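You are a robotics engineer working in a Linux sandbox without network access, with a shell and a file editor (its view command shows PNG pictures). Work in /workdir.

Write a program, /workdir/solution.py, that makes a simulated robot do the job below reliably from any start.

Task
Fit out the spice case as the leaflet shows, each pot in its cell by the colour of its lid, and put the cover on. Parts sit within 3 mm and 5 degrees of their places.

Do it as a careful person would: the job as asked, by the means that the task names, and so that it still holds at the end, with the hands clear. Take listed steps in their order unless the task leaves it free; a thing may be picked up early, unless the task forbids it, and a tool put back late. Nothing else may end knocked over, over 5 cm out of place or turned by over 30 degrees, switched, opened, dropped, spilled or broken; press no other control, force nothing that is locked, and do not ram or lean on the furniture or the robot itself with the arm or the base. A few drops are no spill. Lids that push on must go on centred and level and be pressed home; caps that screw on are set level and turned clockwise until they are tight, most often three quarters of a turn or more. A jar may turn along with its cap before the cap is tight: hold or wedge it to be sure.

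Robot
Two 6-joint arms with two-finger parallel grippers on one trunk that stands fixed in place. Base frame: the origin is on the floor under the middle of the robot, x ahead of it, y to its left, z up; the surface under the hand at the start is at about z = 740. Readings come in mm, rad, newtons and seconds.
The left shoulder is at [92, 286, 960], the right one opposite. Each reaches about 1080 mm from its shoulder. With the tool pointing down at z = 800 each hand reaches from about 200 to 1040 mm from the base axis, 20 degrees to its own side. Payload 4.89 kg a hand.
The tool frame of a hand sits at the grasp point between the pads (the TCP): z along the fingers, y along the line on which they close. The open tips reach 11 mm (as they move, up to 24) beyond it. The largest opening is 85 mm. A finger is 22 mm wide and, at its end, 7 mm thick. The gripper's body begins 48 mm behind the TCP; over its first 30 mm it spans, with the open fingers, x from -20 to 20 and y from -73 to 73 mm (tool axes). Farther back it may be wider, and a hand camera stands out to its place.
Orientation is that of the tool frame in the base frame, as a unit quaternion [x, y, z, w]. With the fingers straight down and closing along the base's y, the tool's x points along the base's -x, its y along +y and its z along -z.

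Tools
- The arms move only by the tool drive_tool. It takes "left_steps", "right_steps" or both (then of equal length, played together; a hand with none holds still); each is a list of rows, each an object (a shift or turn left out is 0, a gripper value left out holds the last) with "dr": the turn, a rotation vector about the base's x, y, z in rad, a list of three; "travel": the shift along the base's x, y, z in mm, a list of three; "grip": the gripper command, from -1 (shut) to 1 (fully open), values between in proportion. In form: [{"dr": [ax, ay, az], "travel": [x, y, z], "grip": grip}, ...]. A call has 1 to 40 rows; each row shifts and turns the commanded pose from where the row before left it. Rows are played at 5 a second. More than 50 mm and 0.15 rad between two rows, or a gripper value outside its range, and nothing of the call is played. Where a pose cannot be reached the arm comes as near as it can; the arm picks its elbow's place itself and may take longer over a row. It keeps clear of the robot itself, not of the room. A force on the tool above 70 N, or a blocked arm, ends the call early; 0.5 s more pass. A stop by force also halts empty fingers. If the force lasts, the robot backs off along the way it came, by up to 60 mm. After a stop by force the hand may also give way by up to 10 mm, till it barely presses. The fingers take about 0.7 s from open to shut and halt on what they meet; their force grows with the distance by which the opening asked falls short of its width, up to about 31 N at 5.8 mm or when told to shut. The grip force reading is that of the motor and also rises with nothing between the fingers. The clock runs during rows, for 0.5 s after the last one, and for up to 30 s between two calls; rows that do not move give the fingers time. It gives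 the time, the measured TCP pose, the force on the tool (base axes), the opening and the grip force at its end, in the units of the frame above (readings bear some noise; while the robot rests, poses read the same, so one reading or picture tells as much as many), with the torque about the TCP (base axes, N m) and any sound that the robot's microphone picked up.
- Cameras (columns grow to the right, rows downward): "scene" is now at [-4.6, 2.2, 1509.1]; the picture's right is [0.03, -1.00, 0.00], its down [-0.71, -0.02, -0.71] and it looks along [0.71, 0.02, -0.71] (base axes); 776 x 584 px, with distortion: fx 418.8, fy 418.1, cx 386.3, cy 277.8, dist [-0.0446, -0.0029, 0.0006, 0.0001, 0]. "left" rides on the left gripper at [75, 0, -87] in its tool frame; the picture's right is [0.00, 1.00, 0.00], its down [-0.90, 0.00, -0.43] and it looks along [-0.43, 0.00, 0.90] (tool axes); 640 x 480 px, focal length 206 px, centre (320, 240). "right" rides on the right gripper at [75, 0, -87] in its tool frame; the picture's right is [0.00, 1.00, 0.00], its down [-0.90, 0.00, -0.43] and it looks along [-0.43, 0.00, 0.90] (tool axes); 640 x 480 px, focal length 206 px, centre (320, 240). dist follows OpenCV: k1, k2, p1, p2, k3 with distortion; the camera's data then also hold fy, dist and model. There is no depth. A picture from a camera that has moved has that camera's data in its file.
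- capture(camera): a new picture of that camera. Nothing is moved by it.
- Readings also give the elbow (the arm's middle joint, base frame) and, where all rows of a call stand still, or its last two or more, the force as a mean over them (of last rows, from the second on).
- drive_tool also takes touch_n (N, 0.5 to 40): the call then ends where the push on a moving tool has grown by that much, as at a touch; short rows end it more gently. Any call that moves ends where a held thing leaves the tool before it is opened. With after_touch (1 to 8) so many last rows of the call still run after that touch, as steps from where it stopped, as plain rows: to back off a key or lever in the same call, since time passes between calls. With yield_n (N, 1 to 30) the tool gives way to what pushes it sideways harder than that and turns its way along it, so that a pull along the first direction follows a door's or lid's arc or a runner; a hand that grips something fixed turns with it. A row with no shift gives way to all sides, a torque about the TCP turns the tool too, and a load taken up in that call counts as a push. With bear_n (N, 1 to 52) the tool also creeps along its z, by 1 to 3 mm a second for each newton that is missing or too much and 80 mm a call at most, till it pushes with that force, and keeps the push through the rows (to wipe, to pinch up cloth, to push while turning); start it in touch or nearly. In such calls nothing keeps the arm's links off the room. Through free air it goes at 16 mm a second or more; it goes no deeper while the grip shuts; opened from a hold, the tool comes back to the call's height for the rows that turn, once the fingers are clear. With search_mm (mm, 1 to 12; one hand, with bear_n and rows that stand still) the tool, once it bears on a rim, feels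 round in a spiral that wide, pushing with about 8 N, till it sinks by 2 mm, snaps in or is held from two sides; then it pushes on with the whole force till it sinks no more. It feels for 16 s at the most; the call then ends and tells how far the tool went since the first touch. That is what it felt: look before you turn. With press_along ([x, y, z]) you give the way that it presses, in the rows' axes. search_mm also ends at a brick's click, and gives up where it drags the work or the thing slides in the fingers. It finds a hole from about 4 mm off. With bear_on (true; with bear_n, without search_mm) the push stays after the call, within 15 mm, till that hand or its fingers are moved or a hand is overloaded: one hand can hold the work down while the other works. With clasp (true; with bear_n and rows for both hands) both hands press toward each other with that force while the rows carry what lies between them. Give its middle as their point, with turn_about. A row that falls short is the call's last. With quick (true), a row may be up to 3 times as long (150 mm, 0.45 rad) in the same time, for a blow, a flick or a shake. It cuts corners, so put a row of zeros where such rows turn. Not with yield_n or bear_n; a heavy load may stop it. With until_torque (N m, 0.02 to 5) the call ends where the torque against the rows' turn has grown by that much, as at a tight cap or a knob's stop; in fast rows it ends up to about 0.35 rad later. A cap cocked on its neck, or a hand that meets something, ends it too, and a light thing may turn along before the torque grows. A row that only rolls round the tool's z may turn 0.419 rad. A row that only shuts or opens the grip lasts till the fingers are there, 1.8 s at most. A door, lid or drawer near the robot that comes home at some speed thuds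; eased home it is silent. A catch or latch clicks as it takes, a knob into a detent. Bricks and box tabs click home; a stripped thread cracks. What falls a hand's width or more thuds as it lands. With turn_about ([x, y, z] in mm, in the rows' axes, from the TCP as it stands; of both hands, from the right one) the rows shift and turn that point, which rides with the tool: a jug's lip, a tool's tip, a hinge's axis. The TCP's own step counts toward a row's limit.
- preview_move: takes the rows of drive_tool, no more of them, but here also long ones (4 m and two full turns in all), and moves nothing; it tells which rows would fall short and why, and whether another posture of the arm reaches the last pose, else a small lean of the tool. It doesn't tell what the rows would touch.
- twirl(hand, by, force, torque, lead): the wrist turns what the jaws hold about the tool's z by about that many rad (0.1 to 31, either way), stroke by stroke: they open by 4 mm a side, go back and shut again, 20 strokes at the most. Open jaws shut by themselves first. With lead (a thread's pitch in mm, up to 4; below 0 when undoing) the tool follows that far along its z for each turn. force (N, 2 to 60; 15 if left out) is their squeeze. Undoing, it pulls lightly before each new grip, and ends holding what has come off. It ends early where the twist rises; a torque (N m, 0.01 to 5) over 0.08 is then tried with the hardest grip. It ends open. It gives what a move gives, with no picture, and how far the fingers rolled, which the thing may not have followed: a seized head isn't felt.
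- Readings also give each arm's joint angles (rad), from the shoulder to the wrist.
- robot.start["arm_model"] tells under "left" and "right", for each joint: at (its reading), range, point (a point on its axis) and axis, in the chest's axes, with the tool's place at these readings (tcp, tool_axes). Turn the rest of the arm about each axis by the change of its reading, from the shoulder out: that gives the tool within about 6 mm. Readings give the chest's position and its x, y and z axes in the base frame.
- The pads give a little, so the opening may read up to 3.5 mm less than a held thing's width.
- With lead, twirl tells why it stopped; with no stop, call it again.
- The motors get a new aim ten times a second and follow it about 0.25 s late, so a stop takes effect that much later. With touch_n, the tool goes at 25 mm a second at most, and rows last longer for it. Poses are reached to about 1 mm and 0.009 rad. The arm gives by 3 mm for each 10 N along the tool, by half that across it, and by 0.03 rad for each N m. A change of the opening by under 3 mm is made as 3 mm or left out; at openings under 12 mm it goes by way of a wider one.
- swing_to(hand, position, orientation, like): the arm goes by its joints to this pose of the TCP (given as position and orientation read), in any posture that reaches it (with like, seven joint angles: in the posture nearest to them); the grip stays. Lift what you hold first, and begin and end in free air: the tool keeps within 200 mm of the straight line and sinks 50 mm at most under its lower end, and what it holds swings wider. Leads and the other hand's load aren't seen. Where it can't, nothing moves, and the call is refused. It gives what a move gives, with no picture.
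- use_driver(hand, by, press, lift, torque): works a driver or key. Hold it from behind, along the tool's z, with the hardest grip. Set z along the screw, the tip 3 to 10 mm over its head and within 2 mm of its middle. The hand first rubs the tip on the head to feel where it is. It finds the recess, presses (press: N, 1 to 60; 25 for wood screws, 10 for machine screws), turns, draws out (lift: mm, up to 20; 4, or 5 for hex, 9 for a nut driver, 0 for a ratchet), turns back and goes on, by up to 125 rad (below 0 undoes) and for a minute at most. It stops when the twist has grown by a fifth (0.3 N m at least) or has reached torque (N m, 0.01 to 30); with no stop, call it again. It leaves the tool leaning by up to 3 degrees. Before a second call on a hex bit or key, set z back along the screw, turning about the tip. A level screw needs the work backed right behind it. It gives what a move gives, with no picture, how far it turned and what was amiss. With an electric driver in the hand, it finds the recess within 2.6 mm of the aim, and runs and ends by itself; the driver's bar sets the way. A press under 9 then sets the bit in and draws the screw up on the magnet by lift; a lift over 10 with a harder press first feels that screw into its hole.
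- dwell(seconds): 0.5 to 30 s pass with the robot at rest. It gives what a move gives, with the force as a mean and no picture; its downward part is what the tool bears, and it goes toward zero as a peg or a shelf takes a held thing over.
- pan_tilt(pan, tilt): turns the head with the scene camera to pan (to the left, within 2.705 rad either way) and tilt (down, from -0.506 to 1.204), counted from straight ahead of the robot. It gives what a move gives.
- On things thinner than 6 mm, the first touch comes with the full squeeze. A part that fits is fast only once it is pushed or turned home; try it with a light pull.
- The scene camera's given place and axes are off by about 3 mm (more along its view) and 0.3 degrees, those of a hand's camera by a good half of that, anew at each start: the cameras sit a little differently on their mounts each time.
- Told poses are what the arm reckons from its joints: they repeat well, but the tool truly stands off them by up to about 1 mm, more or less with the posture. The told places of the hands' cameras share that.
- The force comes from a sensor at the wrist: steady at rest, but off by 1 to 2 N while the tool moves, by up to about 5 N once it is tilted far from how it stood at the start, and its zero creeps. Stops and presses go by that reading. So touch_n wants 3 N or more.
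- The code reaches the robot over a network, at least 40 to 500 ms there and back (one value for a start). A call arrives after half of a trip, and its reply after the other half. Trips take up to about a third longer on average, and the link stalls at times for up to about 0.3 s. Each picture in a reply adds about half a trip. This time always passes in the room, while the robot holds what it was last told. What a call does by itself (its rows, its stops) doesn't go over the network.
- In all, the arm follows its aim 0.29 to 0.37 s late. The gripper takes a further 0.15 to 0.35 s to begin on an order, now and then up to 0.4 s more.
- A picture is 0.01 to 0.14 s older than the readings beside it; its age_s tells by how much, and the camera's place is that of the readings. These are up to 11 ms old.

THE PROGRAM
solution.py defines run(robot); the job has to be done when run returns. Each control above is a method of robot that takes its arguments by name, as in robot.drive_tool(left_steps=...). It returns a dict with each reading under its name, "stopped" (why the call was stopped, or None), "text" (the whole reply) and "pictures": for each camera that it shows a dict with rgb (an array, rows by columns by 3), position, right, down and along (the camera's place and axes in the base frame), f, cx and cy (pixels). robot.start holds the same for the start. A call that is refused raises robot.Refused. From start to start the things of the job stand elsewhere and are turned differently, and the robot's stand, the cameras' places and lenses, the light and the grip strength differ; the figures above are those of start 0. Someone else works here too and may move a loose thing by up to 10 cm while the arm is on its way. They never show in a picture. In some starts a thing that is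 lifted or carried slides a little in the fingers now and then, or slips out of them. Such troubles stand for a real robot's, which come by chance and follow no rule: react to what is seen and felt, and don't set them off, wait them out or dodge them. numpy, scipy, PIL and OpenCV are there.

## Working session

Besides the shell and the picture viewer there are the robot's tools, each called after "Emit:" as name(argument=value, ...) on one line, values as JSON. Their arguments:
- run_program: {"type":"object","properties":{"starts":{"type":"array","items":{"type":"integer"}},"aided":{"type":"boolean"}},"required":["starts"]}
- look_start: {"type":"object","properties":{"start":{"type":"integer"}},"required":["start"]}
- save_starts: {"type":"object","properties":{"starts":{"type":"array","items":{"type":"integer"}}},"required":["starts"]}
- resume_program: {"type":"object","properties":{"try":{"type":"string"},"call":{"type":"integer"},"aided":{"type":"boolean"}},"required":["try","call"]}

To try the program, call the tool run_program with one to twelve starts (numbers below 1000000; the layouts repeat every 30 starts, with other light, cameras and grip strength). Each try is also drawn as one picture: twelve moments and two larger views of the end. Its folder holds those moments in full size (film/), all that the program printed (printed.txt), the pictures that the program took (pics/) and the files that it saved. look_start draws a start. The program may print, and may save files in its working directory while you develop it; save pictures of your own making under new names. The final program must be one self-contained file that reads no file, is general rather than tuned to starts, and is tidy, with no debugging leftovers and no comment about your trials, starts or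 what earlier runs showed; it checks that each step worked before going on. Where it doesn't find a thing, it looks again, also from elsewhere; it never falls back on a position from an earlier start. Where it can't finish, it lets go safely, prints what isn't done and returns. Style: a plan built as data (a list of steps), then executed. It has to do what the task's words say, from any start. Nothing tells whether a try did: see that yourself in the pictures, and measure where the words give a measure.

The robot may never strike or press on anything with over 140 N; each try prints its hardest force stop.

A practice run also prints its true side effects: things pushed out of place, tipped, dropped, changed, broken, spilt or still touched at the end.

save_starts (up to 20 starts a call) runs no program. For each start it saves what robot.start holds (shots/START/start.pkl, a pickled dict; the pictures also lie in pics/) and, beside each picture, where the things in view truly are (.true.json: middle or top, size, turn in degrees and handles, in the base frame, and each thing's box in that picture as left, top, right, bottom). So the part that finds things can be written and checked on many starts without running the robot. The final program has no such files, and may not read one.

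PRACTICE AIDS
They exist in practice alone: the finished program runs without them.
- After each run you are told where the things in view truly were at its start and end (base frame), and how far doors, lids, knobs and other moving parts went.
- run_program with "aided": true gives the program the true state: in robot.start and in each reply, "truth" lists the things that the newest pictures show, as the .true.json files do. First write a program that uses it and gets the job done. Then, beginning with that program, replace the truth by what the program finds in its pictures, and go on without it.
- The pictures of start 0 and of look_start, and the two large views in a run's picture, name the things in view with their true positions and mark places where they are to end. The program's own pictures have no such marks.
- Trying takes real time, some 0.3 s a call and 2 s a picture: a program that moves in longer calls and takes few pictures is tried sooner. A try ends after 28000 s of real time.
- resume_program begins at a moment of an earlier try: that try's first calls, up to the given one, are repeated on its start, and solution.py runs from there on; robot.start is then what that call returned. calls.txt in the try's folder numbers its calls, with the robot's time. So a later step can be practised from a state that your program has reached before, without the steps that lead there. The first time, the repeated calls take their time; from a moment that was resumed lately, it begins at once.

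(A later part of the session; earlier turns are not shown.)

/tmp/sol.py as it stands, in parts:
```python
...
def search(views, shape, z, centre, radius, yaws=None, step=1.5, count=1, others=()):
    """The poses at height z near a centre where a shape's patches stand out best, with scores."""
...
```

```bash
cd /workdir && sed -n 701,980p src/4_job.py; cat debug.py; cat mk.py; cat test.py
```

```text
            self.line_up(arm, goal @ pose(*1.5 * how.clearance * np.array(shift), how.entry + 3))
            if self.lower(arm, goal) < 2:
                return
            self.allow_for_slide(arm, goal[2, 3] + how.entry)
            self.sight(arm)
            if thing.pose[2, 3] - goal[2, 3] < how.home:
                return
        raise Trouble(f"the {thing.name} does not go home")

    def check_seat(self, arm, thing, place):
        """Whether a thing is seen in its place in the case, from here or from another side."""
        over = pose(*arm.aim[:3, 3], arm.posture(arm.aim)[0])
        for turn in (None, 0, 90, -90):
            view = self.look(arm) if turn is None else self.look_from(arm, over @ pose(yaw=turn), 85)
            self.track_case(view)
            goal = thing.pose = self.case.pose @ place
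            support = fit([view], thing, self.things, play=(3, 3, 1.5, 0.01, 0.02, 0.02))
            seen, thing.pose = thing.pose, goal
            if (support > 0.4 and apart(seen, goal) < 3 and norm(turn_between(goal, seen)) < 0.08
                    and -6 < (seen - goal)[2, 3] < min(HANDLING[thing.shape.kind].home, 6)):
                return True
        return False

    def put_in(self, arm, place):
        """Bring the held thing home and let go; take it again if it is not seen to sit there."""
        thing, how = arm.held, HANDLING[arm.held.shape.kind]
        insert = self.slot_in if how.catches else self.set_in
        for last in (False, True):
            insert(arm, place)
            hand = arm.aim
            self.let_go(arm)
            thing.fitted = True
            if self.check_seat(arm, thing, place):
                return
            if last:
                print(f"The {thing.name} was felt to go home, but no picture bears that out.")
                return
            arm.travel(at_height(hand, arm.aim[2, 3]), how.width + 9)
            arm.grasp(hand, how.width)
            arm.hold(thing, thing.pose)

    def landings(self, arm):
        """Places where an arm can set down what it holds, each turned as suits the arm best."""
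        def strain(place):
            hand = place @ inv(arm.grip)
            return (arm.posture(hand)[2] / 100) ** 2 + 3 * hand[0, 2]

        thing = arm.held
        turns = range(0, 360, 15 if thing.shape.kind == "pot" else 180)
        for spot in self.vacated + self.free_spots(thing):
            places = [spot @ pose(yaw=turn) for turn in turns]
            places = [place for place in places
                      if self.allows(arm, place @ inv(arm.grip), arm.opening + 9, thing)]
            if places:
                yield min(places, key=strain)

    def free_hands(self):
        """Set down whatever is still held, and take both hands out of the way."""
        for arm in self.arms:
            for place in islice(self.landings(arm), 6) if arm.held else ():
                with suppress(Trouble):
                    self.set_down(arm, place)
                if not arm.held:
                    break
            if arm.held:
                raise Trouble(f"there is no room to set the {arm.held.name} down")
        self.take_over(None)

    # ------------------------------------------------------------ what has fallen

    def grips_on(self, thing, place):
        """Every grip that an arm can get on a stray thing at a place."""
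        grips = [(HANDLING[self.shapes[thing.name].kind], thing.shape.standing, None)]
        grips += LYING_GRIPS.get(thing.shape.kind, ())
        for (grip, frame, attitude), arm in product(grips, self.arms):
            for x, turn, tilt in product(grip.places, {*grip.turns, grip.turns[0] + 180}, grip.tilts):
                pick = frame @ grip.hand(x, turn, tilt)
                hand = place @ pick
                if (abs(x) < thing.shape.extent[0] and slant_of(hand) < 50
                        and self.allows(arm, hand, grip.opening, thing)):
                    cost = (slant_of(hand) / 15 + 10 * abs(hand[2, 1]) + abs(tilt) / 10
                            + abs(x) / 30 + grip.tips / 8 + (arm.posture(hand)[2] / 80) ** 2
                            - min(self.room(hand, grip.opening, thing), 8)
                            - 12 * self.seen_through(apply(hand, tip_points(grip.opening)))
                            + sum(20 * ramp(apart(hand, miss), 35, 0) for miss in thing.misses))
                    yield Carry(arm, grip.width, grip.opening, pick, pick, cost=cost, attitude=attitude)

    @staticmethod
    def can_right(thing, carry):
        """Whether a thing can be turned upright from a grip, if need be with the other hand."""
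        top_inward = carry.pick[1, 1] * np.sign(carry.arm.shoulder[1]) < -0.5
        return carry.attitude is None or ("divider" in thing.name and top_inward)

    def hand_over(self, giver):
        """Pass a divider that is held by its edges to the other hand, which takes its faces."""
        taker, thing = next(arm for arm in self.arms if arm is not giver), giver.held
        how, side = HANDLING[thing.name], np.sign(giver.shoulder[1])
        meeting = pose(self.table.pose[0, 3] - 190, 0, TABLE + 150, roll=-45 * side)
        giver.move(at_height(giver.aim, meeting[2, 3]), meeting, pace=STEADY, settle=2)
        held_at = inv(giver.grip)[0, 3]
        upright = thing.pose @ thing.shape.standing
        hand = upright @ how.hand(held_at - np.copysign(60, held_at), 90 + 90 * side, 0)
        taker.travel(hand @ pose(z=60), how.opening + 6)
        try:
            taker.grasp(hand, how.width)
        except Trouble:
            taker.move(hand @ pose(z=60), taker.home)
            raise
        giver.held = None
        taker.hold(thing, thing.pose)
        giver.set_opening(56)
        giver.move(giver.aim @ pose(z=60), pace=SLOW)
        giver.park()
        return taker

    def plan_rescue(self, thing):
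        """The best grip from which a stray thing is righted, or laid where that can be done."""
        @cache
        def suits(index):
            return any(self.can_right(thing, way) for way in self.grips_on(thing, spots[index]))

        spots = [spot @ pose(yaw=turn) for spot in self.free_spots(thing) for turn in (0, 180)]
        for carry in sorted(self.grips_on(thing, thing.pose),
                            key=lambda way: way.cost - 15 * self.can_right(thing, way)):
            if self.can_right(thing, carry):
                return carry
            for index, spot in enumerate(spots):
                carry.spot = spot @ carry.attitude
                if self.allows(carry.arm, carry.spot @ carry.pick, carry.opening, thing) and suits(index):
                    return carry
        return None

    def plan_drag(self, thing):
        """A way to draw a stray thing, under the shut fingers, to where it can be gripped."""
        body = max(thing.shape.solids, key=lambda solid: solid.half[0])
        middle, yaw = apply(thing.pose, body.middle), yaw_of(thing.pose)
        top = middle[2] + body.half[1:] @ np.abs(thing.pose[2, 1:3])
        hands = [pose(*middle[:2], top + fingertip(0), yaw + turn) for turn in (0, 90, 180, 270)]
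        for length, turn in sorted(product((25, 45, 70, 110), range(0, 360, 45)),
                                   key=lambda way: way[0] * (2.5 if way[1] % 180 else 1)):
            shift = pose(yaw=yaw + turn)[:3, 0] * length
            stages = [shift * share for share in (0, 0.3, 0.65, 1)]
            if (all(self.has_way(thing, stage, -1) for stage in stages)
                    and self.table.covers(middle + shift, -30)
                    and any(self.grips_on(thing, shifted(thing.pose, *0.7 * shift)))):
                for arm, hand in sorted(product(self.arms, hands),
                                        key=lambda pair: abs(pair[0].posture(pair[1])[2])):
                    if all(self.allows(arm, shifted(hand, *stage), 0, thing) for stage in stages):
                        return arm, hand, shift
        return None

    def drag(self, arm, hand, shift):
        self.take_over(arm)
        arm.travel(at_height(hand, max(HOVER, hand[2, 3] + 50)), 0)
        arm.move(shifted(hand, z=20), pace=SLOW)
        if arm.move(shifted(hand, z=-12), pace=CREEP, touch=4):
            arm.move(shifted(arm.aim, *shift), pace=4, bear_n=6)
        arm.move(shifted(arm.aim, z=50), pace=SLOW)

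    def hindrance(self, thing):
        """A loose part that keeps the fingers from a stray thing."""
        near = [(thing.distance(other.spine).min(), other, other.pose) for other in self.things[1:]
                if not other.fitted and not other.is_stray]
        try:
            for gap, other, _ in sorted(near, key=lambda entry: entry[0]):
                other.pose = None
                if gap < 90 and any(self.grips_on(thing, thing.pose)):
                    return other
        finally:
            for _, other, place in near:
                other.pose = place
        raise Trouble(f"the {thing.name} lies where the fingers cannot get at it")

    def move_aside(self, thing, stray):
        """Stand a part well away from a stray one."""
        if len(thing.shape.levels) > 1 and not thing.inspected:
            return self.inspect(thing)
        for spot in self.free_spots(thing):
            if not stray.covers(spot[:3, 3], 60 + thing.shape.extent[1]):
                carry = self.best_carry(thing, thing.pose, spot, HANDLING[thing.shape.kind].turns)
                if carry:
                    if self.pick_up(thing, carry):
                        self.set_down(carry.arm, spot @ pose(yaw=carry.seating))
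                    return None
        raise Trouble(f"the {thing.name} cannot be moved out of the way")

    def stand_up(self, thing, carry):
        """Put a stray thing back on its foot, or first lay it where there is room to do so."""
        arm = carry.arm
        with suppress(Trouble):
            self.pick_up(thing, carry)
        if not arm.held:
            return
        self.vacated = []
        arm.move(shifted(arm.aim, z=max(CLEAR + 10 - thing.spine[:, 2].min(), 15)), pace=SLOW)
        if carry.spot is not None:
            self.set_down(arm, carry.spot)
            return
        if carry.attitude is not None:
            arm = self.hand_over(arm)
        upright = thing.pose @ thing.shape.standing
        thing.shape = self.shapes[thing.name]
        arm.hold(thing, upright @ pose(yaw=yaw_of(inv(upright) @ arm.hand)))
        self.free_hands()

    def recover(self, stray):
        """Do the next thing that helps a stray part to its foot."""
        if not stray.inspected:
            return self.seek(stray)
        stray.inspected = False
        if carry := self.plan_rescue(stray):
            return self.stand_up(stray, carry)
        if way := self.plan_drag(stray):
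            return self.drag(*way)
        return self.move_aside(self.hindrance(stray), stray)

    # ------------------------------------------------------------ the steps

    def carry_out(self, step):
        """Do one step of the plan, and see that it is done."""
        for _ in range(20):
            goal = self.case.pose @ step.place
            if any(part.fitted and part.name == step.part and apart(part.pose, goal) < 9
                   for part in self.parts):
                return
            loose = [part for part in self.things if part.name == step.part and not part.fitted]
            if not loose:
                raise Trouble(f"no {step.part} is in sight")
            thing = min(loose, key=lambda part: (not part.is_stray, part.pose[2, 3] > TABLE + 9,
                                                 part.pose[0, 3]))
            if len(thing.shape.levels) > 1 and not thing.inspected:
                self.inspect(thing)
            if thing.is_stray:
                self.recover(thing)
                continue
            how = HANDLING[thing.shape.kind]
            carry = self.best_carry(thing, thing.pose, goal, how.seatings)
            awkward = not carry or carry.cost > how.easy_tilt + 4.5
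            relay = awkward and self.plan_relay(thing, goal, carry.cost - 4 if carry else np.inf)
            if relay:
                carry, spot = relay
                if self.pick_up(thing, carry):
                    self.set_down(carry.arm, spot @ pose(yaw=carry.seating))
            elif not carry:                   # hemmed in: get it out by any grip, as after a fall
                stray = thing.as_stray()
                thing.shape, thing.pose, thing.inspected = stray.shape, stray.pose, True
            elif self.pick_up(thing, carry):
                self.put_in(carry.arm, step.place @ pose(yaw=carry.seating))
        raise Trouble(f"the {step.part} does not stay where it is seen")

    def see_through(self, step):
        """Carry a step out; after any trouble look over the table anew, each time from elsewhere."""
        for shift in (0, 20, -60, 60, -20, 90, -90, 40, -40, 10):
            try:
                if shift or not self.overview:
                    self.free_hands()
                    if not self.overview:
                        self.find_case()
                    self.survey(shift)
                self.carry_out(step)
                return True
            except Trouble as trouble:
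                print(f"Trouble with the {step.part}: {trouble}.")
        return False


def run(robot):
    plan = build_plan()
    bench = Bench(robot, plan)
    undone = list(dropwhile(bench.see_through, plan))
    try:
        bench.free_hands()
    except Trouble as trouble:
        print(f"The hands are not clear: {trouble}.")
    if undone:
        print("Not done:", ", ".join(step.part for step in undone))
    else:
        print("The case is fitted out and covered.")


# ======== development logging, not part of the program
import pickle as _pk, time as _tm
np.set_printoptions(precision=2, suppress=True, linewidth=200)
def _p(T):
    if T is None: return 'None'
    e=Rotation.from_matrix(T[:3,:3]).as_euler('ZYX',degrees=True)
    return '(%.2f %.2f %.2f | %.2f %.1f %.1f)'%(*T[:3,3],*e)
_S={'n':0,'pic':0,'clock':0,'log':[],'sup':0}
def _log(*a): print('[c%d p%d t%.0f]'%(_S['n'],_S['pic'],_S['clock']),*a,flush=True)
def _state(b):
    ts=[b.case]+b.parts
    return dict(things=[(None if t.pose is None else t.pose.copy(),t.fitted,t.inspected) for t in ts],stray=[t.is_stray for t in ts],last=[t.last_seen for t in ts],
        arms=[(a.mount.copy(),ts.index(a.held) if a.held else None,a.grip,a.aim,a.first_grip) for a in b.arms],
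        table=(b.table.pose[:2,3],*(2*b.table.shape.solids[0].half[:2]),yaw_of(b.table.pose)),head=b.head_mount.copy())
class _Rec:
    def __init__(s,r): s.r=r; s.start=r.start; s.Refused=r.Refused; _S['log'].append(('start',{},s.strip(r.start)))
    def strip(s,d):
        d=dict(d); d['pictures']={k:{a:b for a,b in v.items() if a!='rgb'} for k,v in d['pictures'].items()}; return d
    def __getattr__(s,n):
        def f(**kw):
            st=_state(_S['bench']) if 'bench' in _S else None
            r=getattr(s.r,n)(**kw); _S['n']+=1; _S['pic']+=len(r['pictures']); _S['clock']=r.get('clock',_S['clock'])
            _S['log'].append((n,kw,s.strip(r),st))
            extra=[l for l in r['text'].split('\n') if not l.startswith(('left','right','chest','head','clock','taken')) and 'as was asked' not in l]
            if extra: _log('TEXT',extra)
            for t in (r.get('truth') or []) if n=='capture' else []:
                c=np.array(t.get('centre',t.get('middle',[0,0,0]))); k=_S.setdefault('tr',{}).setdefault(t['name'],[])
                b=_S.get('bench')
                mine=[x for x in (b.things if b else []) if x.shape.kind.split()[-1] in t['name']]
                if any(norm((apply(x.pose,(0,0,t['size'][2]/2))-c))<4 for x in mine) and k: continue
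                if not any(norm(c-o)<4 for o in k):
                    if k and ('divider' not in t['name'] or len(k)>2): _log('      TRUTH',t['name'],c,t.get('yaw'),'tilt',t.get('tilt'))
                    k.append(c)
            return r
        return f
def _wrap(owner,name,show):
    g=owner if isinstance(owner,dict) else None
    if not (name in g if g else hasattr(owner,name)): return
    f=g[name] if g else getattr(owner,name)
    def w(*a,**k):
        gen=show(*a,**k); next(gen)
        try: r=f(*a,**k)
        except Trouble as e:
            _log('  !',name,e,'sup %.2f'%_S['sup']); raise
        try: gen.send(r)
        except StopIteration: pass
        return r
    if g: g[name]=w
    else: setattr(owner,name,w)
def _on(owner):
    def d(f): _wrap(owner,f.__name__[1:],f)
    return d
@_on(globals())
def _fit(views,thing,*a,**k):
    r=yield; _S['sup']=r; _S['fitted']=thing.pose
    if 'hook' in _S: _S['hook'](views,thing,r)
@_on(globals())
def _sightings(*a,**k):
    r=yield; _S['merit']=[round(float(m),2) for m,_ in r]
    if len(a[0])>4: _S.setdefault('sv',{})[a[1]]=_S['merit']
@_on(globals())
def _slot_darkness(v,p):
    r=yield; _log('slots %.3f yaw %.0f sup %.2f'%(r,yaw_of(p),_S['sup']))
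@_on(globals())
def _evidence(v,d,rv,o):
    r=yield; _log('  evidence','flip' if rv[0].is_stray else 'step','%.2f'%r)
@_on(Bench)
def _drag(s,arm,hand,shift):
    _log('TEXT drag',arm.side,_p(hand),shift); yield
@_on(Bench)
def _find_case(s,*a):
    _S['bench']=s
    yield; _log('case',_p(s.case.pose),'table',_p(s.table.pose),s.table.shape.solids[0].half[:2],'mounts',[(a.mount*[1,1,1,1e3,1e3,1e3]) for a in s.arms],s.head_mount[:3])
@_on(Bench)
def _survey(s,*a):
    t=_tm.process_time(); yield; _log('survey cpu %.1f'%(_tm.process_time()-t))
    for p in s.parts:
        if not p.fitted: _log('   ','FALLEN'*p.is_stray,p.name,_p(p.pose),_S.get('sv',{}).get(p.shape))
@_on(Bench)
def _carry_out(s,step):
    _log('STEP',step.part,_p(step.place)); yield
@_on(Bench)
def _confirm(s,v,t):
    b=t.pose; yield; _log('  confirm',t.name,_p(t.pose),'moved',_p(inv(b)@t.pose),_S['merit'])
@_on(Bench)
def _pick_up(s,t,c):
    _log('  pick',c.arm.side,'cost %.1f'%c.cost,_p(c.pick),c.turn,c.seating); r=yield; _log('  picked',r,c.arm.opening,c.arm.readings[c.arm.side+'_grip_force'])
@_on(Bench)
def _measure_held(s,arm,*a):
    b=arm.grip; L=[]; _S['hook']=lambda v,t,r: L.append(r); yield; del _S['hook']; _log('  held change',_p(inv(b)@arm.grip),'sup %.2f %.2f'%(L[0],max(L)),arm.opening,'at',_p(arm.held.pose))
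@_on(Bench)
def _track_case(s,*a):
    b=s.case.pose; r=yield; _log('  case change',_p(inv(b)@s.case.pose),'sup %.2f'%_S['sup'],r)
@_on(Bench)
def _line_up(s,arm,t):
    n=_S['n']; yield; _log('  lined',_S['n']-n,_p(inv(t)@arm.held.pose),arm.force,arm.moment)
@_on(Bench)
def _lower(s,arm,g,*a,**k):
    r=yield; _log('  lowered',a,_p(inv(g)@arm.held.pose),arm.force@g[:3,:3],arm.moment@g[:3,:3])
@_on(Bench)
def _feel_in(s,arm,g):
    n=_S['n']; f,m=arm.force,arm.moment; r=yield
    if _S['n']>n: _log('  felt',sum(x[0]!='capture' for x in _S['log'][n+1:]),r,_S.pop('sw',''),_p(inv(g)@arm.held.pose),' '.join('%.1f/%.2f'%((np.array(x[2][arm.side+'_wrist_force'])-f)[2],(np.array(x[2][arm.side+'_moment'])-m)@g[:3,1]) for x in _S['log'][n+1:] if x[0]!='capture'))
@_on(Bench)
def _set_down(s,arm,spot):
    _log('  set down',_p(spot)); yield
@_on(Bench)
def _check_seat(s,v,t,place):
    n=_S['n']; r=yield; _log('  seat',t.name,r,_p(inv(s.case.pose@place)@_S['fitted']),'sup %.2f'%_S['sup'],'looks',(_S['n']-n+1)//2)
@_on(Bench)
def _measure_swing(s,arm):
    r=yield; _S['sw']=_S.get('sw','')+'<%+.1f>'%r
@_on(Bench)
def _square_up(s,arm,l):
    b=arm.grip; yield; _log('  squared',_p(inv(b)@arm.grip))
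@_on(Bench)
def _strays(s,v,part,centre,*a):
    r=yield; _log('STRAYS' if len(v)==3 else 'strays',part.name,centre[:2,3].round(),' '.join('%.2f %s'%(m,_p(t.pose@t.shape.standing)) for m,t in r[:1]),[round(float(m),2) for m,_ in r[1:5]])
@_on(Bench)
def _hand_over(s,g):
    _log('TEXT hand over'); yield
_run=run
def run(robot):
    t=_tm.time()
    try: _run(_Rec(robot))
    finally:
        _pk.dump(_S['log'],open('calls.pkl','wb')); _log('END real %.0f cpu %.0f'%(_tm.time()-t,_tm.process_time())); print(' '*3000)
"""mk.py [test SEED ONLY] [resume run:start call] -> solution.py"""
import sys,os,pickle,base64,util,inspect
os.system('./build.sh'); a=sys.argv[1:]; out=''
if 'test' in a:
    i=a.index('test'); out+=open('test.py').read()+'_SEED=%s; _ONLY=%r\n'%(a[i+1],[x for x in a[i+2].split(',') if x!='all'])
if 'short' in a:
    out+='''
_ai=Arm.__init__
def _ai2(s,*a):
    _ai(s,*a); s.length-=%s
Arm.__init__=_ai2
'''%a[a.index('short')+1]
if 'resume' in a:
    i=a.index('resume'); R=util.Run(a[i+1]); c=int(a[i+2])
    out+='\nimport base64,types\n_S0,_ST=_pk.loads(base64.b64decode(%r))\n'%base64.b64encode(pickle.dumps((R.L[0][2],R.L[c+1][3])))+inspect.getsource(util.put_state)+'''
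_ri=_Rec.__init__
def _ri2(s,r):
    class X: pass
    x=X(); x.start={**_S0,**r.start,'pictures':_S0['pictures']}; x.Refused=r.Refused; _ri(s,x); s.r=r
_Rec.__init__=_ri2
_bi=Bench.__init__
def _bi2(s,*a):
    _bi(s,*a); put_state(types.SimpleNamespace(table_top=table_top),s,_ST); _S['bench']=s
    for t,l in zip([s.case]+s.parts,_ST.get('last',[])): t.last_seen=l
    if '_T' in globals(): _T['done']|={id(p) for p in s.parts if p.pose is None or p.is_stray}
Bench.__init__=_bi2; Bench.find_case=lambda s:None
'''
open('solution.py','a').write(out)

# practice harness: lets go of parts at random moments of their first carry
import random as _rd
_T={'left':None,'done':set(),'rng':None}
_P={'divider':0.7,'pot':0.35,'tube':0.7,'cover':0.7}
_pick=Bench.pick_up
def _pick_up(s,t,c):
    r=_pick(s,t,c); _T['left']=None
    _T['rng']=_T['rng'] or _rd.Random(int(s.table.pose[0,3])+_SEED)
    if r and id(t) not in _T['done']:
        _T['done'].add(id(t))
        if _T['rng'].random()<_P[t.name.split()[-1]]: _T['left']=_T['rng'].randint(3,int(12+apart(t.pose,s.case.pose)/19))
    return r
Bench.pick_up=_pick_up
_drv=Arm.drive
def _drive(s,rows,**o):
    if s.held and _T['left'] is not None:
        if _T['left']<len(rows):
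            k=_T['left']; _T['left']=None; rows=[dict(r) for r in rows[:k+4]]; rows[k]['grip']=(s.opening+8)/42.5-1
            t=s.held; s.held=None; _drv(s,rows); t.pose=s.hand@s.grip; s.aim=s.hand; t.lose()
            _log('TEXT test drop at',_p(t.last_seen)); raise Trouble('test drop')
        _T['left']-=len(rows)
    return _drv(s,rows,**o)
Arm.drive=_drive
_see=Bench.see_through; _co=Bench.carry_out
class _Skip(Exception): pass
def _carry_out(s,step):
    _T['n']+=1
    if _T['n']>4: raise _Skip
    return _co(s,step)
def _see_through(s,step):
    _T['n']=0
    if _ONLY and not any(k in step.part for k in _ONLY): return True
    try: _see(s,step)
    except _Skip:
        print('SKIPPED',step.part)
        if 'divider' in step.part: return False
        for p in s.parts:
            if p.name==step.part: p.fitted=p.pose is not None
    return True
Bench.see_through=_see_through; Bench.carry_out=_carry_out
```

```bash
cd /workdir && ls runs/025* && cat util.py | head -60 && cat t4.py && f=$(ls -d runs/025*/*36*) && grep -n "" $f/printed.txt | sed -n 1,110p | cut -c1-170
```

```text
runs/025_start16:
calls.pkl
calls.txt
film
film.png
pics
printed.txt
solution.py

runs/025_start36:
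calls.pkl
calls.txt
film
film.png
pics
printed.txt
solution.py
import numpy as np, cv2, pickle, json
def load(s): return pickle.load(open(f'/workdir/shots/{s}/start.pkl','rb'))
def project(c,P):
    P=np.asarray(P,float); d=P-np.asarray(c['position'])
    z=d@np.asarray(c['along']); x=d@np.asarray(c['right'])/z; y=d@np.asarray(c['down'])/z
    if c.get('dist') is not None:
        k1,k2,p1,p2,k3=c['dist']; r=x*x+y*y; k=1+k1*r+k2*r*r+k3*r**3
        x,y=x*k+2*p1*x*y+p2*(r+2*x*x), y*k+p1*(r+2*y*y)+2*p2*x*y
    return np.stack([c['cx']+c['f']*x,c['cy']+c.get('fy',c['f'])*y],-1)
def ortho(c,z,x0,x1,y0,y1,res):
    xs=np.arange(x1,x0,-res); ys=np.arange(y1,y0,-res)
    X,Y=np.meshgrid(xs,ys,indexing='ij')
    uv=project(c,np.stack([X,Y,np.full_like(X,z)],-1)).astype(np.float32)
    return cv2.remap(c['rgb'],uv[...,0],uv[...,1],cv2.INTER_CUBIC)
def truth(s):
    seen={}
    for c in ('scene','left','right'):
        for t in json.load(open(f'/workdir/shots/{s}/pics/000_{c}.true.json'))['things']:
            seen[(t['name'],tuple(t.get('centre',[])))]=t
    return list(seen.values())
def save(p,im): cv2.imwrite(p,im[...,::-1] if im.ndim==3 else im)
def loadpic(p):
    c=json.load(open(p.replace('.png','.json')))
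    c={k:(np.array(v) if isinstance(v,list) else v) for k,v in c.items()}
    c['rgb']=cv2.imread(p)[...,::-1].copy(); return c
def plane(c,o,u,v,u0,u1,v0,v1,k=6,gamma=0.65,grid=10):
    """rectify to plane o+a*u+b*v, a to the right, b up; tick marks"""
    A,Bv=np.meshgrid(np.arange(u0,u1,1/k),np.arange(v1,v0,-1/k))
    P=np.asarray(o,float)+A[...,None]*np.asarray(u)+Bv[...,None]*np.asarray(v)
    uv=project(c,P).astype(np.float32)
    im=cv2.remap(c['rgb'],uv[...,0],uv[...,1],cv2.INTER_CUBIC)
    im=(255*(im/255.)**gamma).astype(np.uint8)
    for a in range(int(np.ceil(u0/grid))*grid,int(u1),grid):
        for b in range(int(np.ceil(v0/grid))*grid,int(v1),grid):
            cv2.circle(im,(int((a-u0)*k),int((v1-b)*k)),1,(0,255,255),-1)
        if a%(2*grid)==0: cv2.putText(im,str(a),(int((a-u0)*k)-8,12),0,0.4,(0,0,255),1)
    for b in range(int(np.ceil(v0/grid))*grid,int(v1),grid): cv2.putText(im,str(b),(0,int((v1-b)*k)+4),0,0.4,(0,0,255),1)
    return im
def ax(d): return np.array([np.cos(np.radians(d)),np.sin(np.radians(d)),0])
Z=np.array([0,0,1.])
def lib():
    import types,glob,sys
    m=types.ModuleType('sol'); sys.modules['sol']=m
    src=''.join(open(f).read() for f in sorted(glob.glob('/workdir/src/*.py')))
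    open('/tmp/sol.py','w').write(src)
    exec(compile(src,'/tmp/sol.py','exec'),m.__dict__); return m
def draw(S,view,things,k=2,others=None,label=False):
    im=cv2.resize(np.clip(view.rgb*np.array([140,155,130]),0,255).astype(np.uint8),None,fx=k,fy=k,interpolation=cv2.INTER_CUBIC)
    for t in things:
        if t.pose is None: continue
        P,_,_=S.visible_edges(view,t,things if others is None else others)
        for p in (view.project(P)+0.5)*k-0.5:
            cv2.circle(im,(int(round(p[0])),int(round(p[1]))),0 if k<3 else 1,(255,0,255) if t.shape.kind!='pot' else (0,255,255),-1)
        if label and len(P): cv2.putText(im,t.name[:6],tuple(int(a) for a in view.project(P).mean(0)*k),0,0.35,(255,255,255),1)
    return im

def put_state(S,b,st):
    ts=[b.case]+b.parts
    for t,(p,f,h) in zip(ts,st['things']): t.pose,t.fitted,t.inspected=p,f,h
    for a,(m,h,g,aim,*fg) in zip(b.arms,st['arms']): a.first_grip=fg[0] if fg else g; a.mount[:]=m; a.held=None if h is None else ts[h]; a.grip=g; a.aim=aim
import util,sys,numpy as np
S=util.lib()
R=util.Run(sys.argv[1]); ims=[]
for c in sys.argv[2:]:
    c=int(c); b,arm,v=R.bench(S,c)
    if c+1<len(R.L): util.put_state(S,b,R.L[c+1][3])
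    ims.append(util.draw(S,v,b.things,k=2)[:800,160:1120] if len(sys.argv)>3 else util.draw(S,v,b.things,k=2))
if len(ims)>2 and len(ims)%2: ims.append(ims[0]*0)
util.save('/tmp/m.png',np.vstack([np.hstack(ims[i:i+2]) for i in range(0,len(ims),2)]))ls: cannot access 'runs/025*/*36*': No such file or directory
```

```bash
cd /workdir && sed -n '1,8p;28,100p' runs/025_start36/printed.txt | cut -c1-200
```

```text
[c11 p5 t27] slots -0.414 yaw 91 sup 0.97
[c11 p5 t27] slots -0.121 yaw -179 sup 0.69
[c11 p5 t27] slots 0.480 yaw -89 sup 0.97
[c11 p5 t27] slots -0.146 yaw 1 sup 0.69
[c20 p9 t54] case (822.80 -10.64 739.35 | -88.72 0.0 -0.0) table (933.07 9.53 740.00 | 0.00 0.0 0.0) [372.5 655. ] mounts [array([-0.75, -0.07, -5.76, -1.14, -0.93,  2.13]), array([-0.63,  1.19, -1.16
[c35 p16 t81]   case change (-0.15 -0.77 0.16 | 0.11 0.0 -0.0) sup 0.94 True
[c35 p16 t81] survey cpu 23.6
[c35 p16 t81]      long divider (896.88 257.03 758.54 | 88.61 -0.0 -0.0) [0.24]
[c35 p16 t81] STEP long divider (0.00 47.50 8.00 | 0.00 0.0 0.0)
[c39 p18 t110]   confirm long divider (865.97 257.62 757.81 | 88.59 0.0 0.0) moved (-0.32 -0.68 -0.39 | 0.01 0.0 0.0) [0.29]
[c39 p18 t110]   evidence flip -0.02
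[c39 p18 t110]   pick left cost 24.5 (-5.47 0.00 39.04 | 0.00 -20.0 0.0) 180 0
[c41 p19 t116]   confirm long divider (865.96 257.95 757.94 | -91.52 0.0 -0.0) moved (-0.33 -0.02 0.13 | -0.10 0.0 0.0) [0.76]
[c44 p19 t122]   picked True 8.0 39.2
[c44 p19 t122]   set down (737.07 -190.47 740.00 | 15.00 0.0 0.0)
[c47 p20 t132]   held change (-0.10 -0.28 0.06 | -0.28 0.1 0.0) sup 0.81 0.81 8.0 at (736.39 -190.39 836.35 | 14.43 0.2 0.1)
[c50 p20 t140]   lowered () (-0.03 -0.21 -0.09 | -0.09 -0.0 0.1) [ 0.51 -0.03  0.6 ] [-0.02 -0.01  0.03]
[c52 p20 t144]   pick right cost 26.0 (-6.76 0.00 39.00 | 0.00 -25.0 0.0) 0 180
[c55 p21 t153]   confirm long divider (737.25 -189.95 740.28 | 15.26 -0.0 -0.0) moved (0.33 0.66 0.37 | 0.35 0.0 -0.1) [0.8]
[c58 p21 t160]   picked True 8.0 39.9
[c61 p22 t168]   held change (0.15 0.10 0.25 | -0.18 0.1 -0.0) sup 0.89 0.90 8.0 at (869.02 -9.12 835.82 | 91.18 -0.2 -0.0)
[c61 p22 t168]   case change (3.56 0.52 0.44 | 0.07 -0.0 0.0) sup 0.80 True
[c64 p22 t175]   squared (-0.09 -0.00 -0.42 | -0.00 0.2 -0.0)
[c66 p23 t176]   held change (-0.11 -0.08 0.43 | 0.06 -0.1 0.0) sup 0.81 0.81 8.0 at (869.83 -12.08 800.24 | 91.74 -0.1 0.0)
[c66 p23 t176]   case change (-0.53 0.17 0.11 | 0.04 -0.0 -0.0) sup 0.78 True
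[c67 p23 t179]   lined 1 (0.12 0.21 0.03 | 0.21 -0.1 0.0) [-0.9 -0.7 -0.6] [ 0.11 -0.11  0.  ]
[c73 p26 t186]   felt 3 (-1, False) <+0.1><-0.2><+2.0> (0.38 -0.30 23.77 | 0.13 0.4 0.0) 0.5/0.09 0.1/-0.02 2.8/0.24
[c76 p27 t191]   held change (-1.17 0.09 0.36 | -0.03 2.3 -0.0) sup 0.53 0.85 8.0 at (869.98 -12.67 836.23 | 91.62 2.0 0.1)
[c76 p27 t191]   case change (1.37 -0.04 -0.16 | 0.01 -0.0 0.0) sup 0.80 True
[c78 p27 t197]   ! square_up the long divider did not meet the case sup 0.80
[c78 p27 t197]   ! carry_out the long divider did not meet the case sup 0.80
Trouble with the long divider: the long divider did not meet the case.
[c78 p27 t197]   set down (737.25 -189.95 740.28 | 15.26 -0.0 -0.0)
[c81 p28 t204]   held change (-1.21 0.15 -0.01 | 0.22 4.4 0.0) sup 0.30 0.71 8.0 at (736.56 -189.44 836.09 | 15.76 4.0 0.1)
[c84 p28 t212]   lowered () (1.00 -0.29 0.39 | 0.10 -0.3 -0.1) [-0.32  0.71 -0.1 ] [-0.13 -0.04 -0.06]
[c102 p35 t245]   case change (-4.49 -0.68 -0.45 | -0.17 0.0 -0.0) sup 0.93 True
[c102 p35 t245] survey cpu 19.2
[c102 p35 t245]      long divider (896.96 257.25 758.36 | 88.61 -0.0 -0.0) [0.47, 0.31, 0.3, 0.19, 0.19, 0.15, 0.15, 0.14, 0.1, 0.09, 0.06, 0.06]
[c102 p35 t245]      long divider (928.80 256.33 758.28 | 88.49 -0.0 -0.0) [0.47, 0.31, 0.3, 0.19, 0.19, 0.15, 0.15, 0.14, 0.1, 0.09, 0.06, 0.06]
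[c102 p35 t245]      long divider (736.98 -190.12 739.58 | 15.26 -0.0 0.0) [0.47, 0.31, 0.3, 0.19, 0.19, 0.15, 0.15, 0.14, 0.1, 0.09, 0.06, 0.06]
[c102 p35 t245]      short divider (703.69 -334.51 757.37 | 86.09 0.0 -0.0) [0.46, 0.46, 0.39, 0.36, 0.32, 0.22, 0.21, 0.21, 0.17, 0.13, 0.12, 0.12, 0.11, 0.1]
[c102 p35 t245]      short divider (735.73 -336.83 757.06 | 86.04 0.0 -0.0) [0.46, 0.46, 0.39, 0.36, 0.32, 0.22, 0.21, 0.21, 0.17, 0.13, 0.12, 0.12, 0.11, 0.1]
[c102 p35 t245]      short divider (671.90 -331.90 757.22 | 86.31 0.0 -0.0) [0.46, 0.46, 0.39, 0.36, 0.32, 0.22, 0.21, 0.21, 0.17, 0.13, 0.12, 0.12, 0.11, 0.1]
[c102 p35 t245]      red pot (795.22 277.70 740.11 | -0.00 0.0 -0.0) [0.45]
[c102 p35 t245]      orange pot (791.75 521.04 739.66 | -0.00 -0.0 -0.0) [0.52]
[c102 p35 t245]      yellow pot (635.69 284.89 739.97 | -0.00 -0.0 0.0) [0.51]
[c102 p35 t245]      green pot (615.14 495.23 739.61 | -0.00 -0.0 0.0) [0.45]
[c102 p35 t245]      teal pot (639.49 354.58 739.80 | -0.00 0.0 0.0) [0.45]
[c102 p35 t245]      blue pot (713.54 185.72 739.85 | 0.00 0.0 0.0) [0.53]
[c102 p35 t245]      purple pot (711.02 360.80 739.94 | 0.00 0.0 0.0) [0.51]
[c102 p35 t245]      pink pot (694.50 472.76 739.83 | -0.00 0.0 -0.0) [0.51]
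[c102 p35 t245]      brown pot (641.11 151.84 739.57 | -0.00 -0.0 0.0) [0.46, 0.14]
[c102 p35 t245]      black pot (784.49 404.02 740.20 | 0.00 0.0 0.0) [0.34]
[c102 p35 t245]      grey pot (722.88 255.89 740.52 | -0.00 -0.0 0.0) [0.29]
[c102 p35 t245]      white pot (782.64 145.60 740.57 | -0.00 -0.0 0.0) [0.55]
[c102 p35 t245]      tube (653.68 -63.47 751.36 | 105.58 -0.0 0.0) [0.5]
[c102 p35 t245]      cover (974.96 -296.81 739.07 | 1.92 -0.0 -0.0) [0.31]
[c102 p35 t245] STEP long divider (0.00 47.50 8.00 | 0.00 0.0 0.0)
[c106 p37 t271]   confirm long divider (738.05 -190.20 740.30 | 15.36 0.0 -0.0) moved (1.01 -0.35 0.72 | 0.10 0.0 -0.0) [0.53, 0.13]
[c106 p37 t271]   evidence flip -1.33
[c106 p37 t271]   pick right cost 26.0 (-6.76 0.00 39.00 | 0.00 -25.0 0.0) 0 180
[c108 p38 t276]   confirm long divider (737.74 -190.07 740.25 | 15.28 -0.0 0.0) moved (-0.26 0.21 -0.05 | -0.07 -0.0 0.0) [0.81]
[c111 p38 t284]   picked True 8.0 39.9
[c114 p39 t291]   held change (-0.26 0.06 0.19 | -0.17 0.3 -0.0) sup 0.86 0.86 8.0 at (868.94 -9.07 836.03 | 91.14 -0.3 0.1)
[c114 p39 t291]   case change (2.48 0.75 0.56 | 0.12 -0.0 -0.0) sup 0.89 True
[c117 p39 t298]   squared (-0.11 -0.00 -0.60 | 0.00 0.2 -0.0)
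[c119 p40 t300]   held change (0.26 -0.02 0.48 | 0.06 -0.1 0.0) sup 0.81 0.81 8.0 at (870.71 -10.52 800.41 | 91.76 -0.1 0.2)
[c119 p40 t300]   case change (0.53 0.39 -0.38 | 0.06 -0.0 0.0) sup 0.71 True
[c124 p40 t310]   lined 5 (-0.21 0.21 -0.55 | 0.14 -0.1 0.1) [ 0.2 -0.3 -0.9] [0.07 0.02 0.06]
[c130 p43 t317]   felt 3 (-1, False) <+0.0><+0.1><+2.9> (-0.42 0.31 23.73 | 0.22 0.1 0.1) 0.2/-0.02 -0.5/-0.07 1.9/0.06
[c133 p44 t322]   held change (-1.22 0.12 0.16 | -0.00 2.9 -0.0) sup 0.47 0.81 8.0 at (870.45 -13.15 835.50 | 91.70 2.7 0.1)
[c133 p44 t322]   case change (0.26 -0.40 0.37 | 0.03 -0.0 -0.0) sup 0.80 True
[c136 p44 t329]   squared (-0.05 0.00 -0.50 | 0.00 0.1 -0.0)
[c138 p45 t331]   held change (0.19 -0.06 0.50 | 0.01 -0.1 0.0) sup 0.78 0.78 8.0 at (870.04 -11.98 800.23 | 91.72 -0.1 0.0)
[c138 p45 t331]   case change (-0.91 0.74 -1.06 | -0.07 0.0 0.0) sup 0.78 True
[c139 p45 t333]   lined 1 (-0.05 -0.19 -0.24 | 0.26 -0.1 -0.0) [-0.3 -0.3 -1.1] [ 0.13 -0.03  0.01]
[c143 p47 t338]   felt 2 (-1, True) <+0.1><+3.2> (1.01 -0.11 31.21 | 0.26 0.3 -0.0) 0.3/0.04 2.9/0.17
[c146 p48 t343]   held change (-4.14 0.01 0.72 | 0.09 3.2 0.0) sup 0.53 0.83 8.0 at (871.14 -14.90 836.06 | 91.82 3.1 0.0)
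[c146 p48 t343]   case change (1.73 -0.66 1.04 | 0.07 -0.0 -0.0) sup 0.76 True
[c149 p48 t350]   squared (-0.12 0.00 -1.22 | -0.00 0.3 0.0)
[c151 p49 t351]   held change (3.62 -0.07 0.44 | -0.07 -0.0 0.0) sup 0.79 0.79 8.0 at (870.11 -8.58 800.35 | 91.74 -0.0 0.0)
```

```bash
cd /workdir && for d in runs/02[2345]_start*; do echo -n "$d "; grep -a "mounts" $d/printed.txt | tail -1 | sed 's/.*case //; s/table.*mounts//; s/array//g' | cut -c1-220; done; python3 t4.py 25:36 61 66; 
```

```text
runs/022_start12 runs/023_start14 (804.91 -73.23 739.85 | -89.19 -0.0 0.0)  [([ 0.22, -0.42,  2.92, -0.64,  1.04,  2.33]), ([-0.11,  0.74,  0.44, -1.76, -1.9 , -1.9 ])] [ 0.9   0.68 -1.17]
runs/023_start17 (811.21 -164.51 739.65 | -94.19 0.0 -0.0)  [([-1.44,  0.15, -0.89, -2.87, -1.04,  0.68]), ([ 0.15, -2.46, -0.15, -2.31,  2.74,  1.02])] [-8.46 -1.19  1.71]
runs/023_start19 (777.57 -139.93 739.76 | -97.18 -0.0 -0.0)  [([-2.1 , -0.28,  1.12, -1.99,  0.83,  4.92]), ([ 0.65,  1.1 ,  0.98, -2.88, -1.62,  0.45])] [ 0.81  4.99 -4.87]
runs/023_start3 (778.81 -139.56 739.76 | -100.24 0.0 -0.0)  [([-0.58,  2.25, -1.91, -4.78, -0.82, -0.21]), ([ 0.42, -0.01,  1.81, -2.29,  0.64,  3.38])] [-1.69 -2.    1.53]
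runs/024_start0 (785.28 25.36 739.56 | 174.57 0.0 -0.0)  [([-0.83, -0.97, -1.2 , -1.52, -0.45,  2.25]), ([-0.55,  1.41, -1.9 , -1.62, -3.03,  1.99])] [-0.77  2.35 -1.84]
runs/024_start10 (722.75 -141.95 739.84 | -70.00 -0.0 -0.0)  [([ 0.35,  1.64, -4.59, -0.23, -0.35,  1.53]), ([ 0.4 ,  0.66, -2.21, -1.41,  1.37,  7.84])] [ 6.51  1.22 -1.23]
runs/024_start13 (650.68 -160.85 739.95 | -94.46 0.0 -0.0)  [([-0.17,  1.02, -1.71, -2.55,  2.77,  1.24]), ([ 1.8 ,  1.01,  2.61, -1.26,  1.27,  2.88])] [ 5.33  5.66 -4.87]
runs/024_start15 (716.07 -38.11 739.64 | -83.94 -0.0 -0.0)  [([-0.12,  1.87, -2.09, -4.06, -0.86,  0.26]), ([ 0.1 , -1.16, -4.5 , -2.37, -1.16, -0.09])] [-2.91  7.5  -6.69]
runs/024_start16 (829.80 23.18 739.61 | 83.99 0.0 -0.0)  [([ 1.07, -0.05, -0.14, -1.83, -0.23, -0.89]), ([-0.32,  0.67,  5.75, -2.14, -0.98,  2.1 ])] [-1.02  3.6  -3.51]
runs/024_start18 (712.14 -71.64 740.02 | -105.04 0.0 -0.0)  [([-1.75, -0.86, -2.47, -1.32,  0.51, -2.25]), ([-0.53, -0.38,  1.06, -3.92, -1.45, -2.67])] [ 2.91  2.07 -2.01]
runs/025_start16 (829.61 23.25 739.56 | 84.01 -0.0 -0.0)  [([ 0.8 ,  0.05, -0.18, -1.33,  0.96,  0.11]), ([-0.15,  0.62,  5.66, -2.38, -1.41,  1.29])] [-1.12  3.76 -3.65]
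runs/025_start36 (822.80 -10.64 739.35 | -88.72 0.0 -0.0)  [([-0.75, -0.07, -5.76, -1.14, -0.93,  2.13]), ([-0.63,  1.19, -1.16, -2.78,  1.43,  1.15])] [ 2.56  1.71 -1.43]
```

View /tmp/m.png

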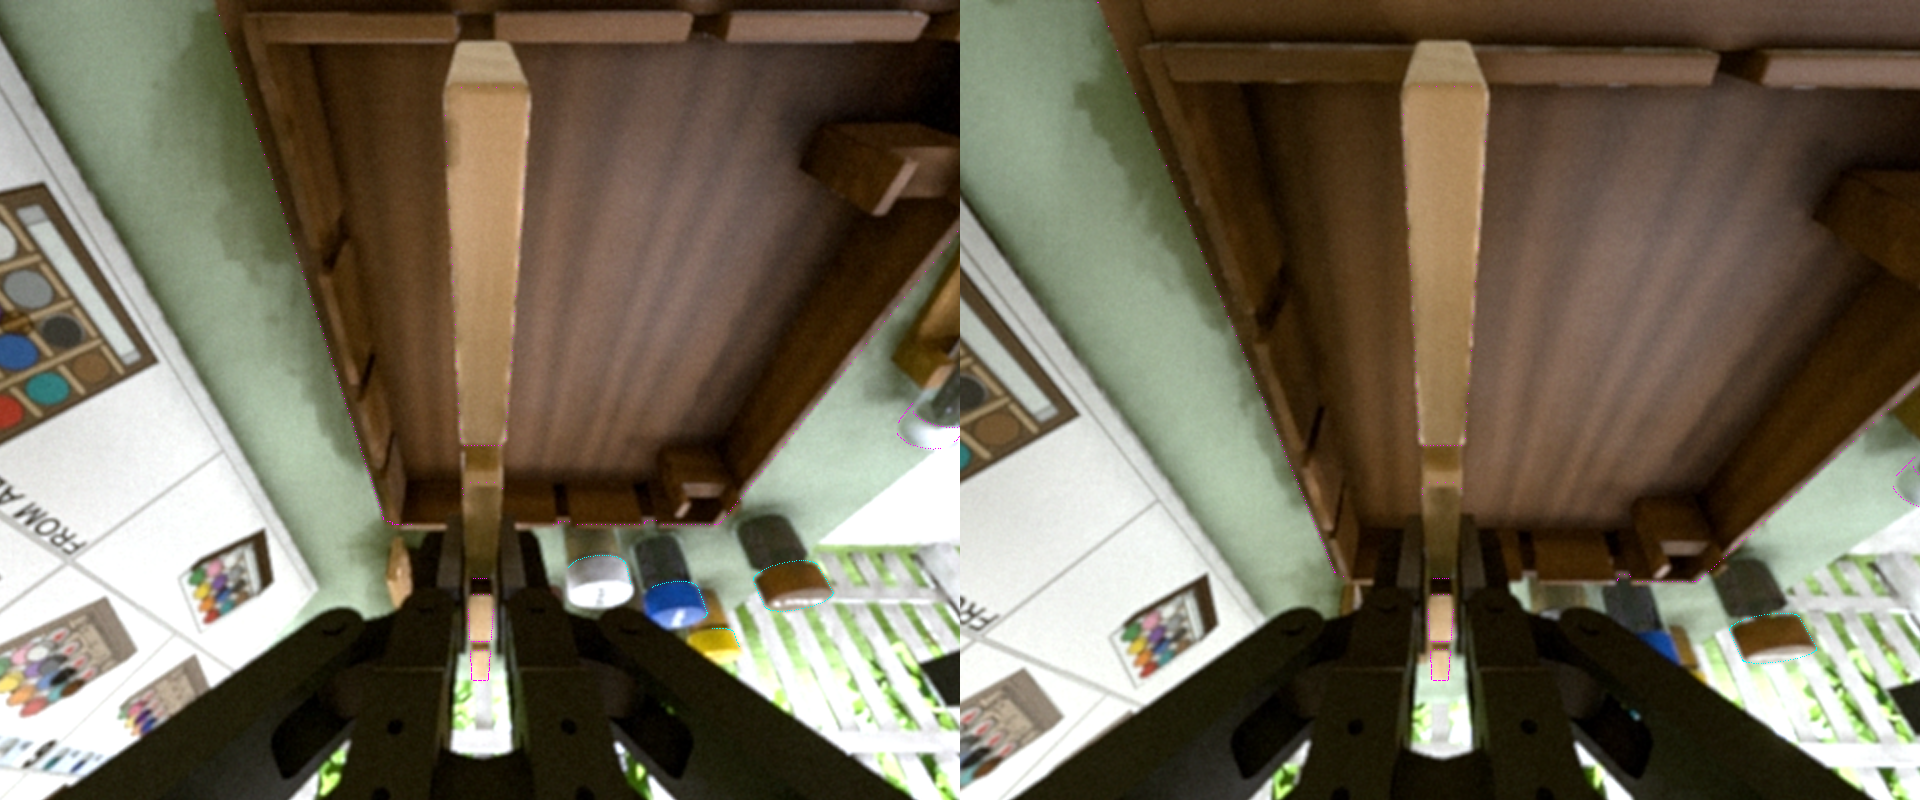

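```bash
cd /workdir && cat > t32.py <<'E'
import glob,re,collections,numpy as np
rows=collections.defaultdict(list)
for d in sorted(glob.glob('runs/0*_start*')):
    if int(d[5:8])<14: continue
    try: L=open(d+'/printed.txt',errors='ignore').read().split('\n')
    except: continue
    cur=None
    for l in L:
        if 'STEP' in l: part=' '.join(l.split('STEP ')[1].split(' (')[0].split()[-2:]); part='pot' if 'pot' in part else part
        m=re.search(r'pick (left|right) cost \S+ \(.*\| (\S+) (\S+) (\S+)\)',l)
        if m: cur=dict(tilt=round(float(m[3])),n=0,cc=[],d=d[5:].replace('_start',':'))
        m=re.search(r'case change \((\S+) (\S+)',l)
        if m and cur: cur['cc'].append((float(m[1]),float(m[2])))
        if ' lined ' in l and cur: cur['n']+=1
        if ' seat ' in l and cur: rows[part,cur['tilt']].append(cur); cur=None
for k in sorted(rows):
    r=rows[k]; c=np.array([np.sum(x['cc'][:2],0) if x['cc'] else (0,0) for x in r]); c=c[np.abs(c).max(1)<8]
    print(k,len(r),'tries %.2f'%np.mean([x['n'] for x in r]),'max',max(x['n'] for x in r),'cc rms',np.sqrt((c**2).mean(0)).round(1),[x['d'] for x in r if x['n']>2])
E
python3 t32.py
```

```text
('cover', -15) 1 tries 1.00 max 1 cc rms [0.5 0.1] []
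('cover', -10) 1 tries 1.00 max 1 cc rms [0.5 0.1] []
('cover', 0) 16 tries 1.19 max 2 cc rms [0.6 0.7] []
('long divider', -25) 1 tries 3.00 max 3 cc rms [1.6 0.8] ['025:36']
('long divider', -15) 6 tries 1.67 max 3 cc rms [0.8 0.5] ['018:14']
('long divider', -5) 8 tries 1.12 max 2 cc rms [0.8 0.4] []
('long divider', 0) 48 tries 1.19 max 3 cc rms [0.6 0.5] ['018:14', '018:5']
('long divider', 25) 1 tries 1.00 max 1 cc rms [0.9 0.3] []
('pot', -15) 2 tries 1.00 max 1 cc rms [0.3 0.3] []
('pot', -10) 14 tries 1.00 max 1 cc rms [0.4 0.4] []
('pot', -5) 21 tries 1.00 max 1 cc rms [0.4 0.4] []
('pot', 0) 176 tries 1.00 max 1 cc rms [0.5 0.5] []
('short divider', -10) 1 tries 4.00 max 4 cc rms [0.2 0.7] ['025:36']
('short divider', -5) 1 tries 2.00 max 2 cc rms [0.1 0.1] []
('short divider', 0) 51 tries 1.24 max 2 cc rms [0.5 0.4] []
('short divider', 5) 1 tries 1.00 max 1 cc rms [0.2 0. ] []
('tube', 0) 17 tries 1.00 max 1 cc rms [0.6 0.4] []
('tube', 35) 1 tries 1.00 max 1 cc rms [1. 0.] []
```

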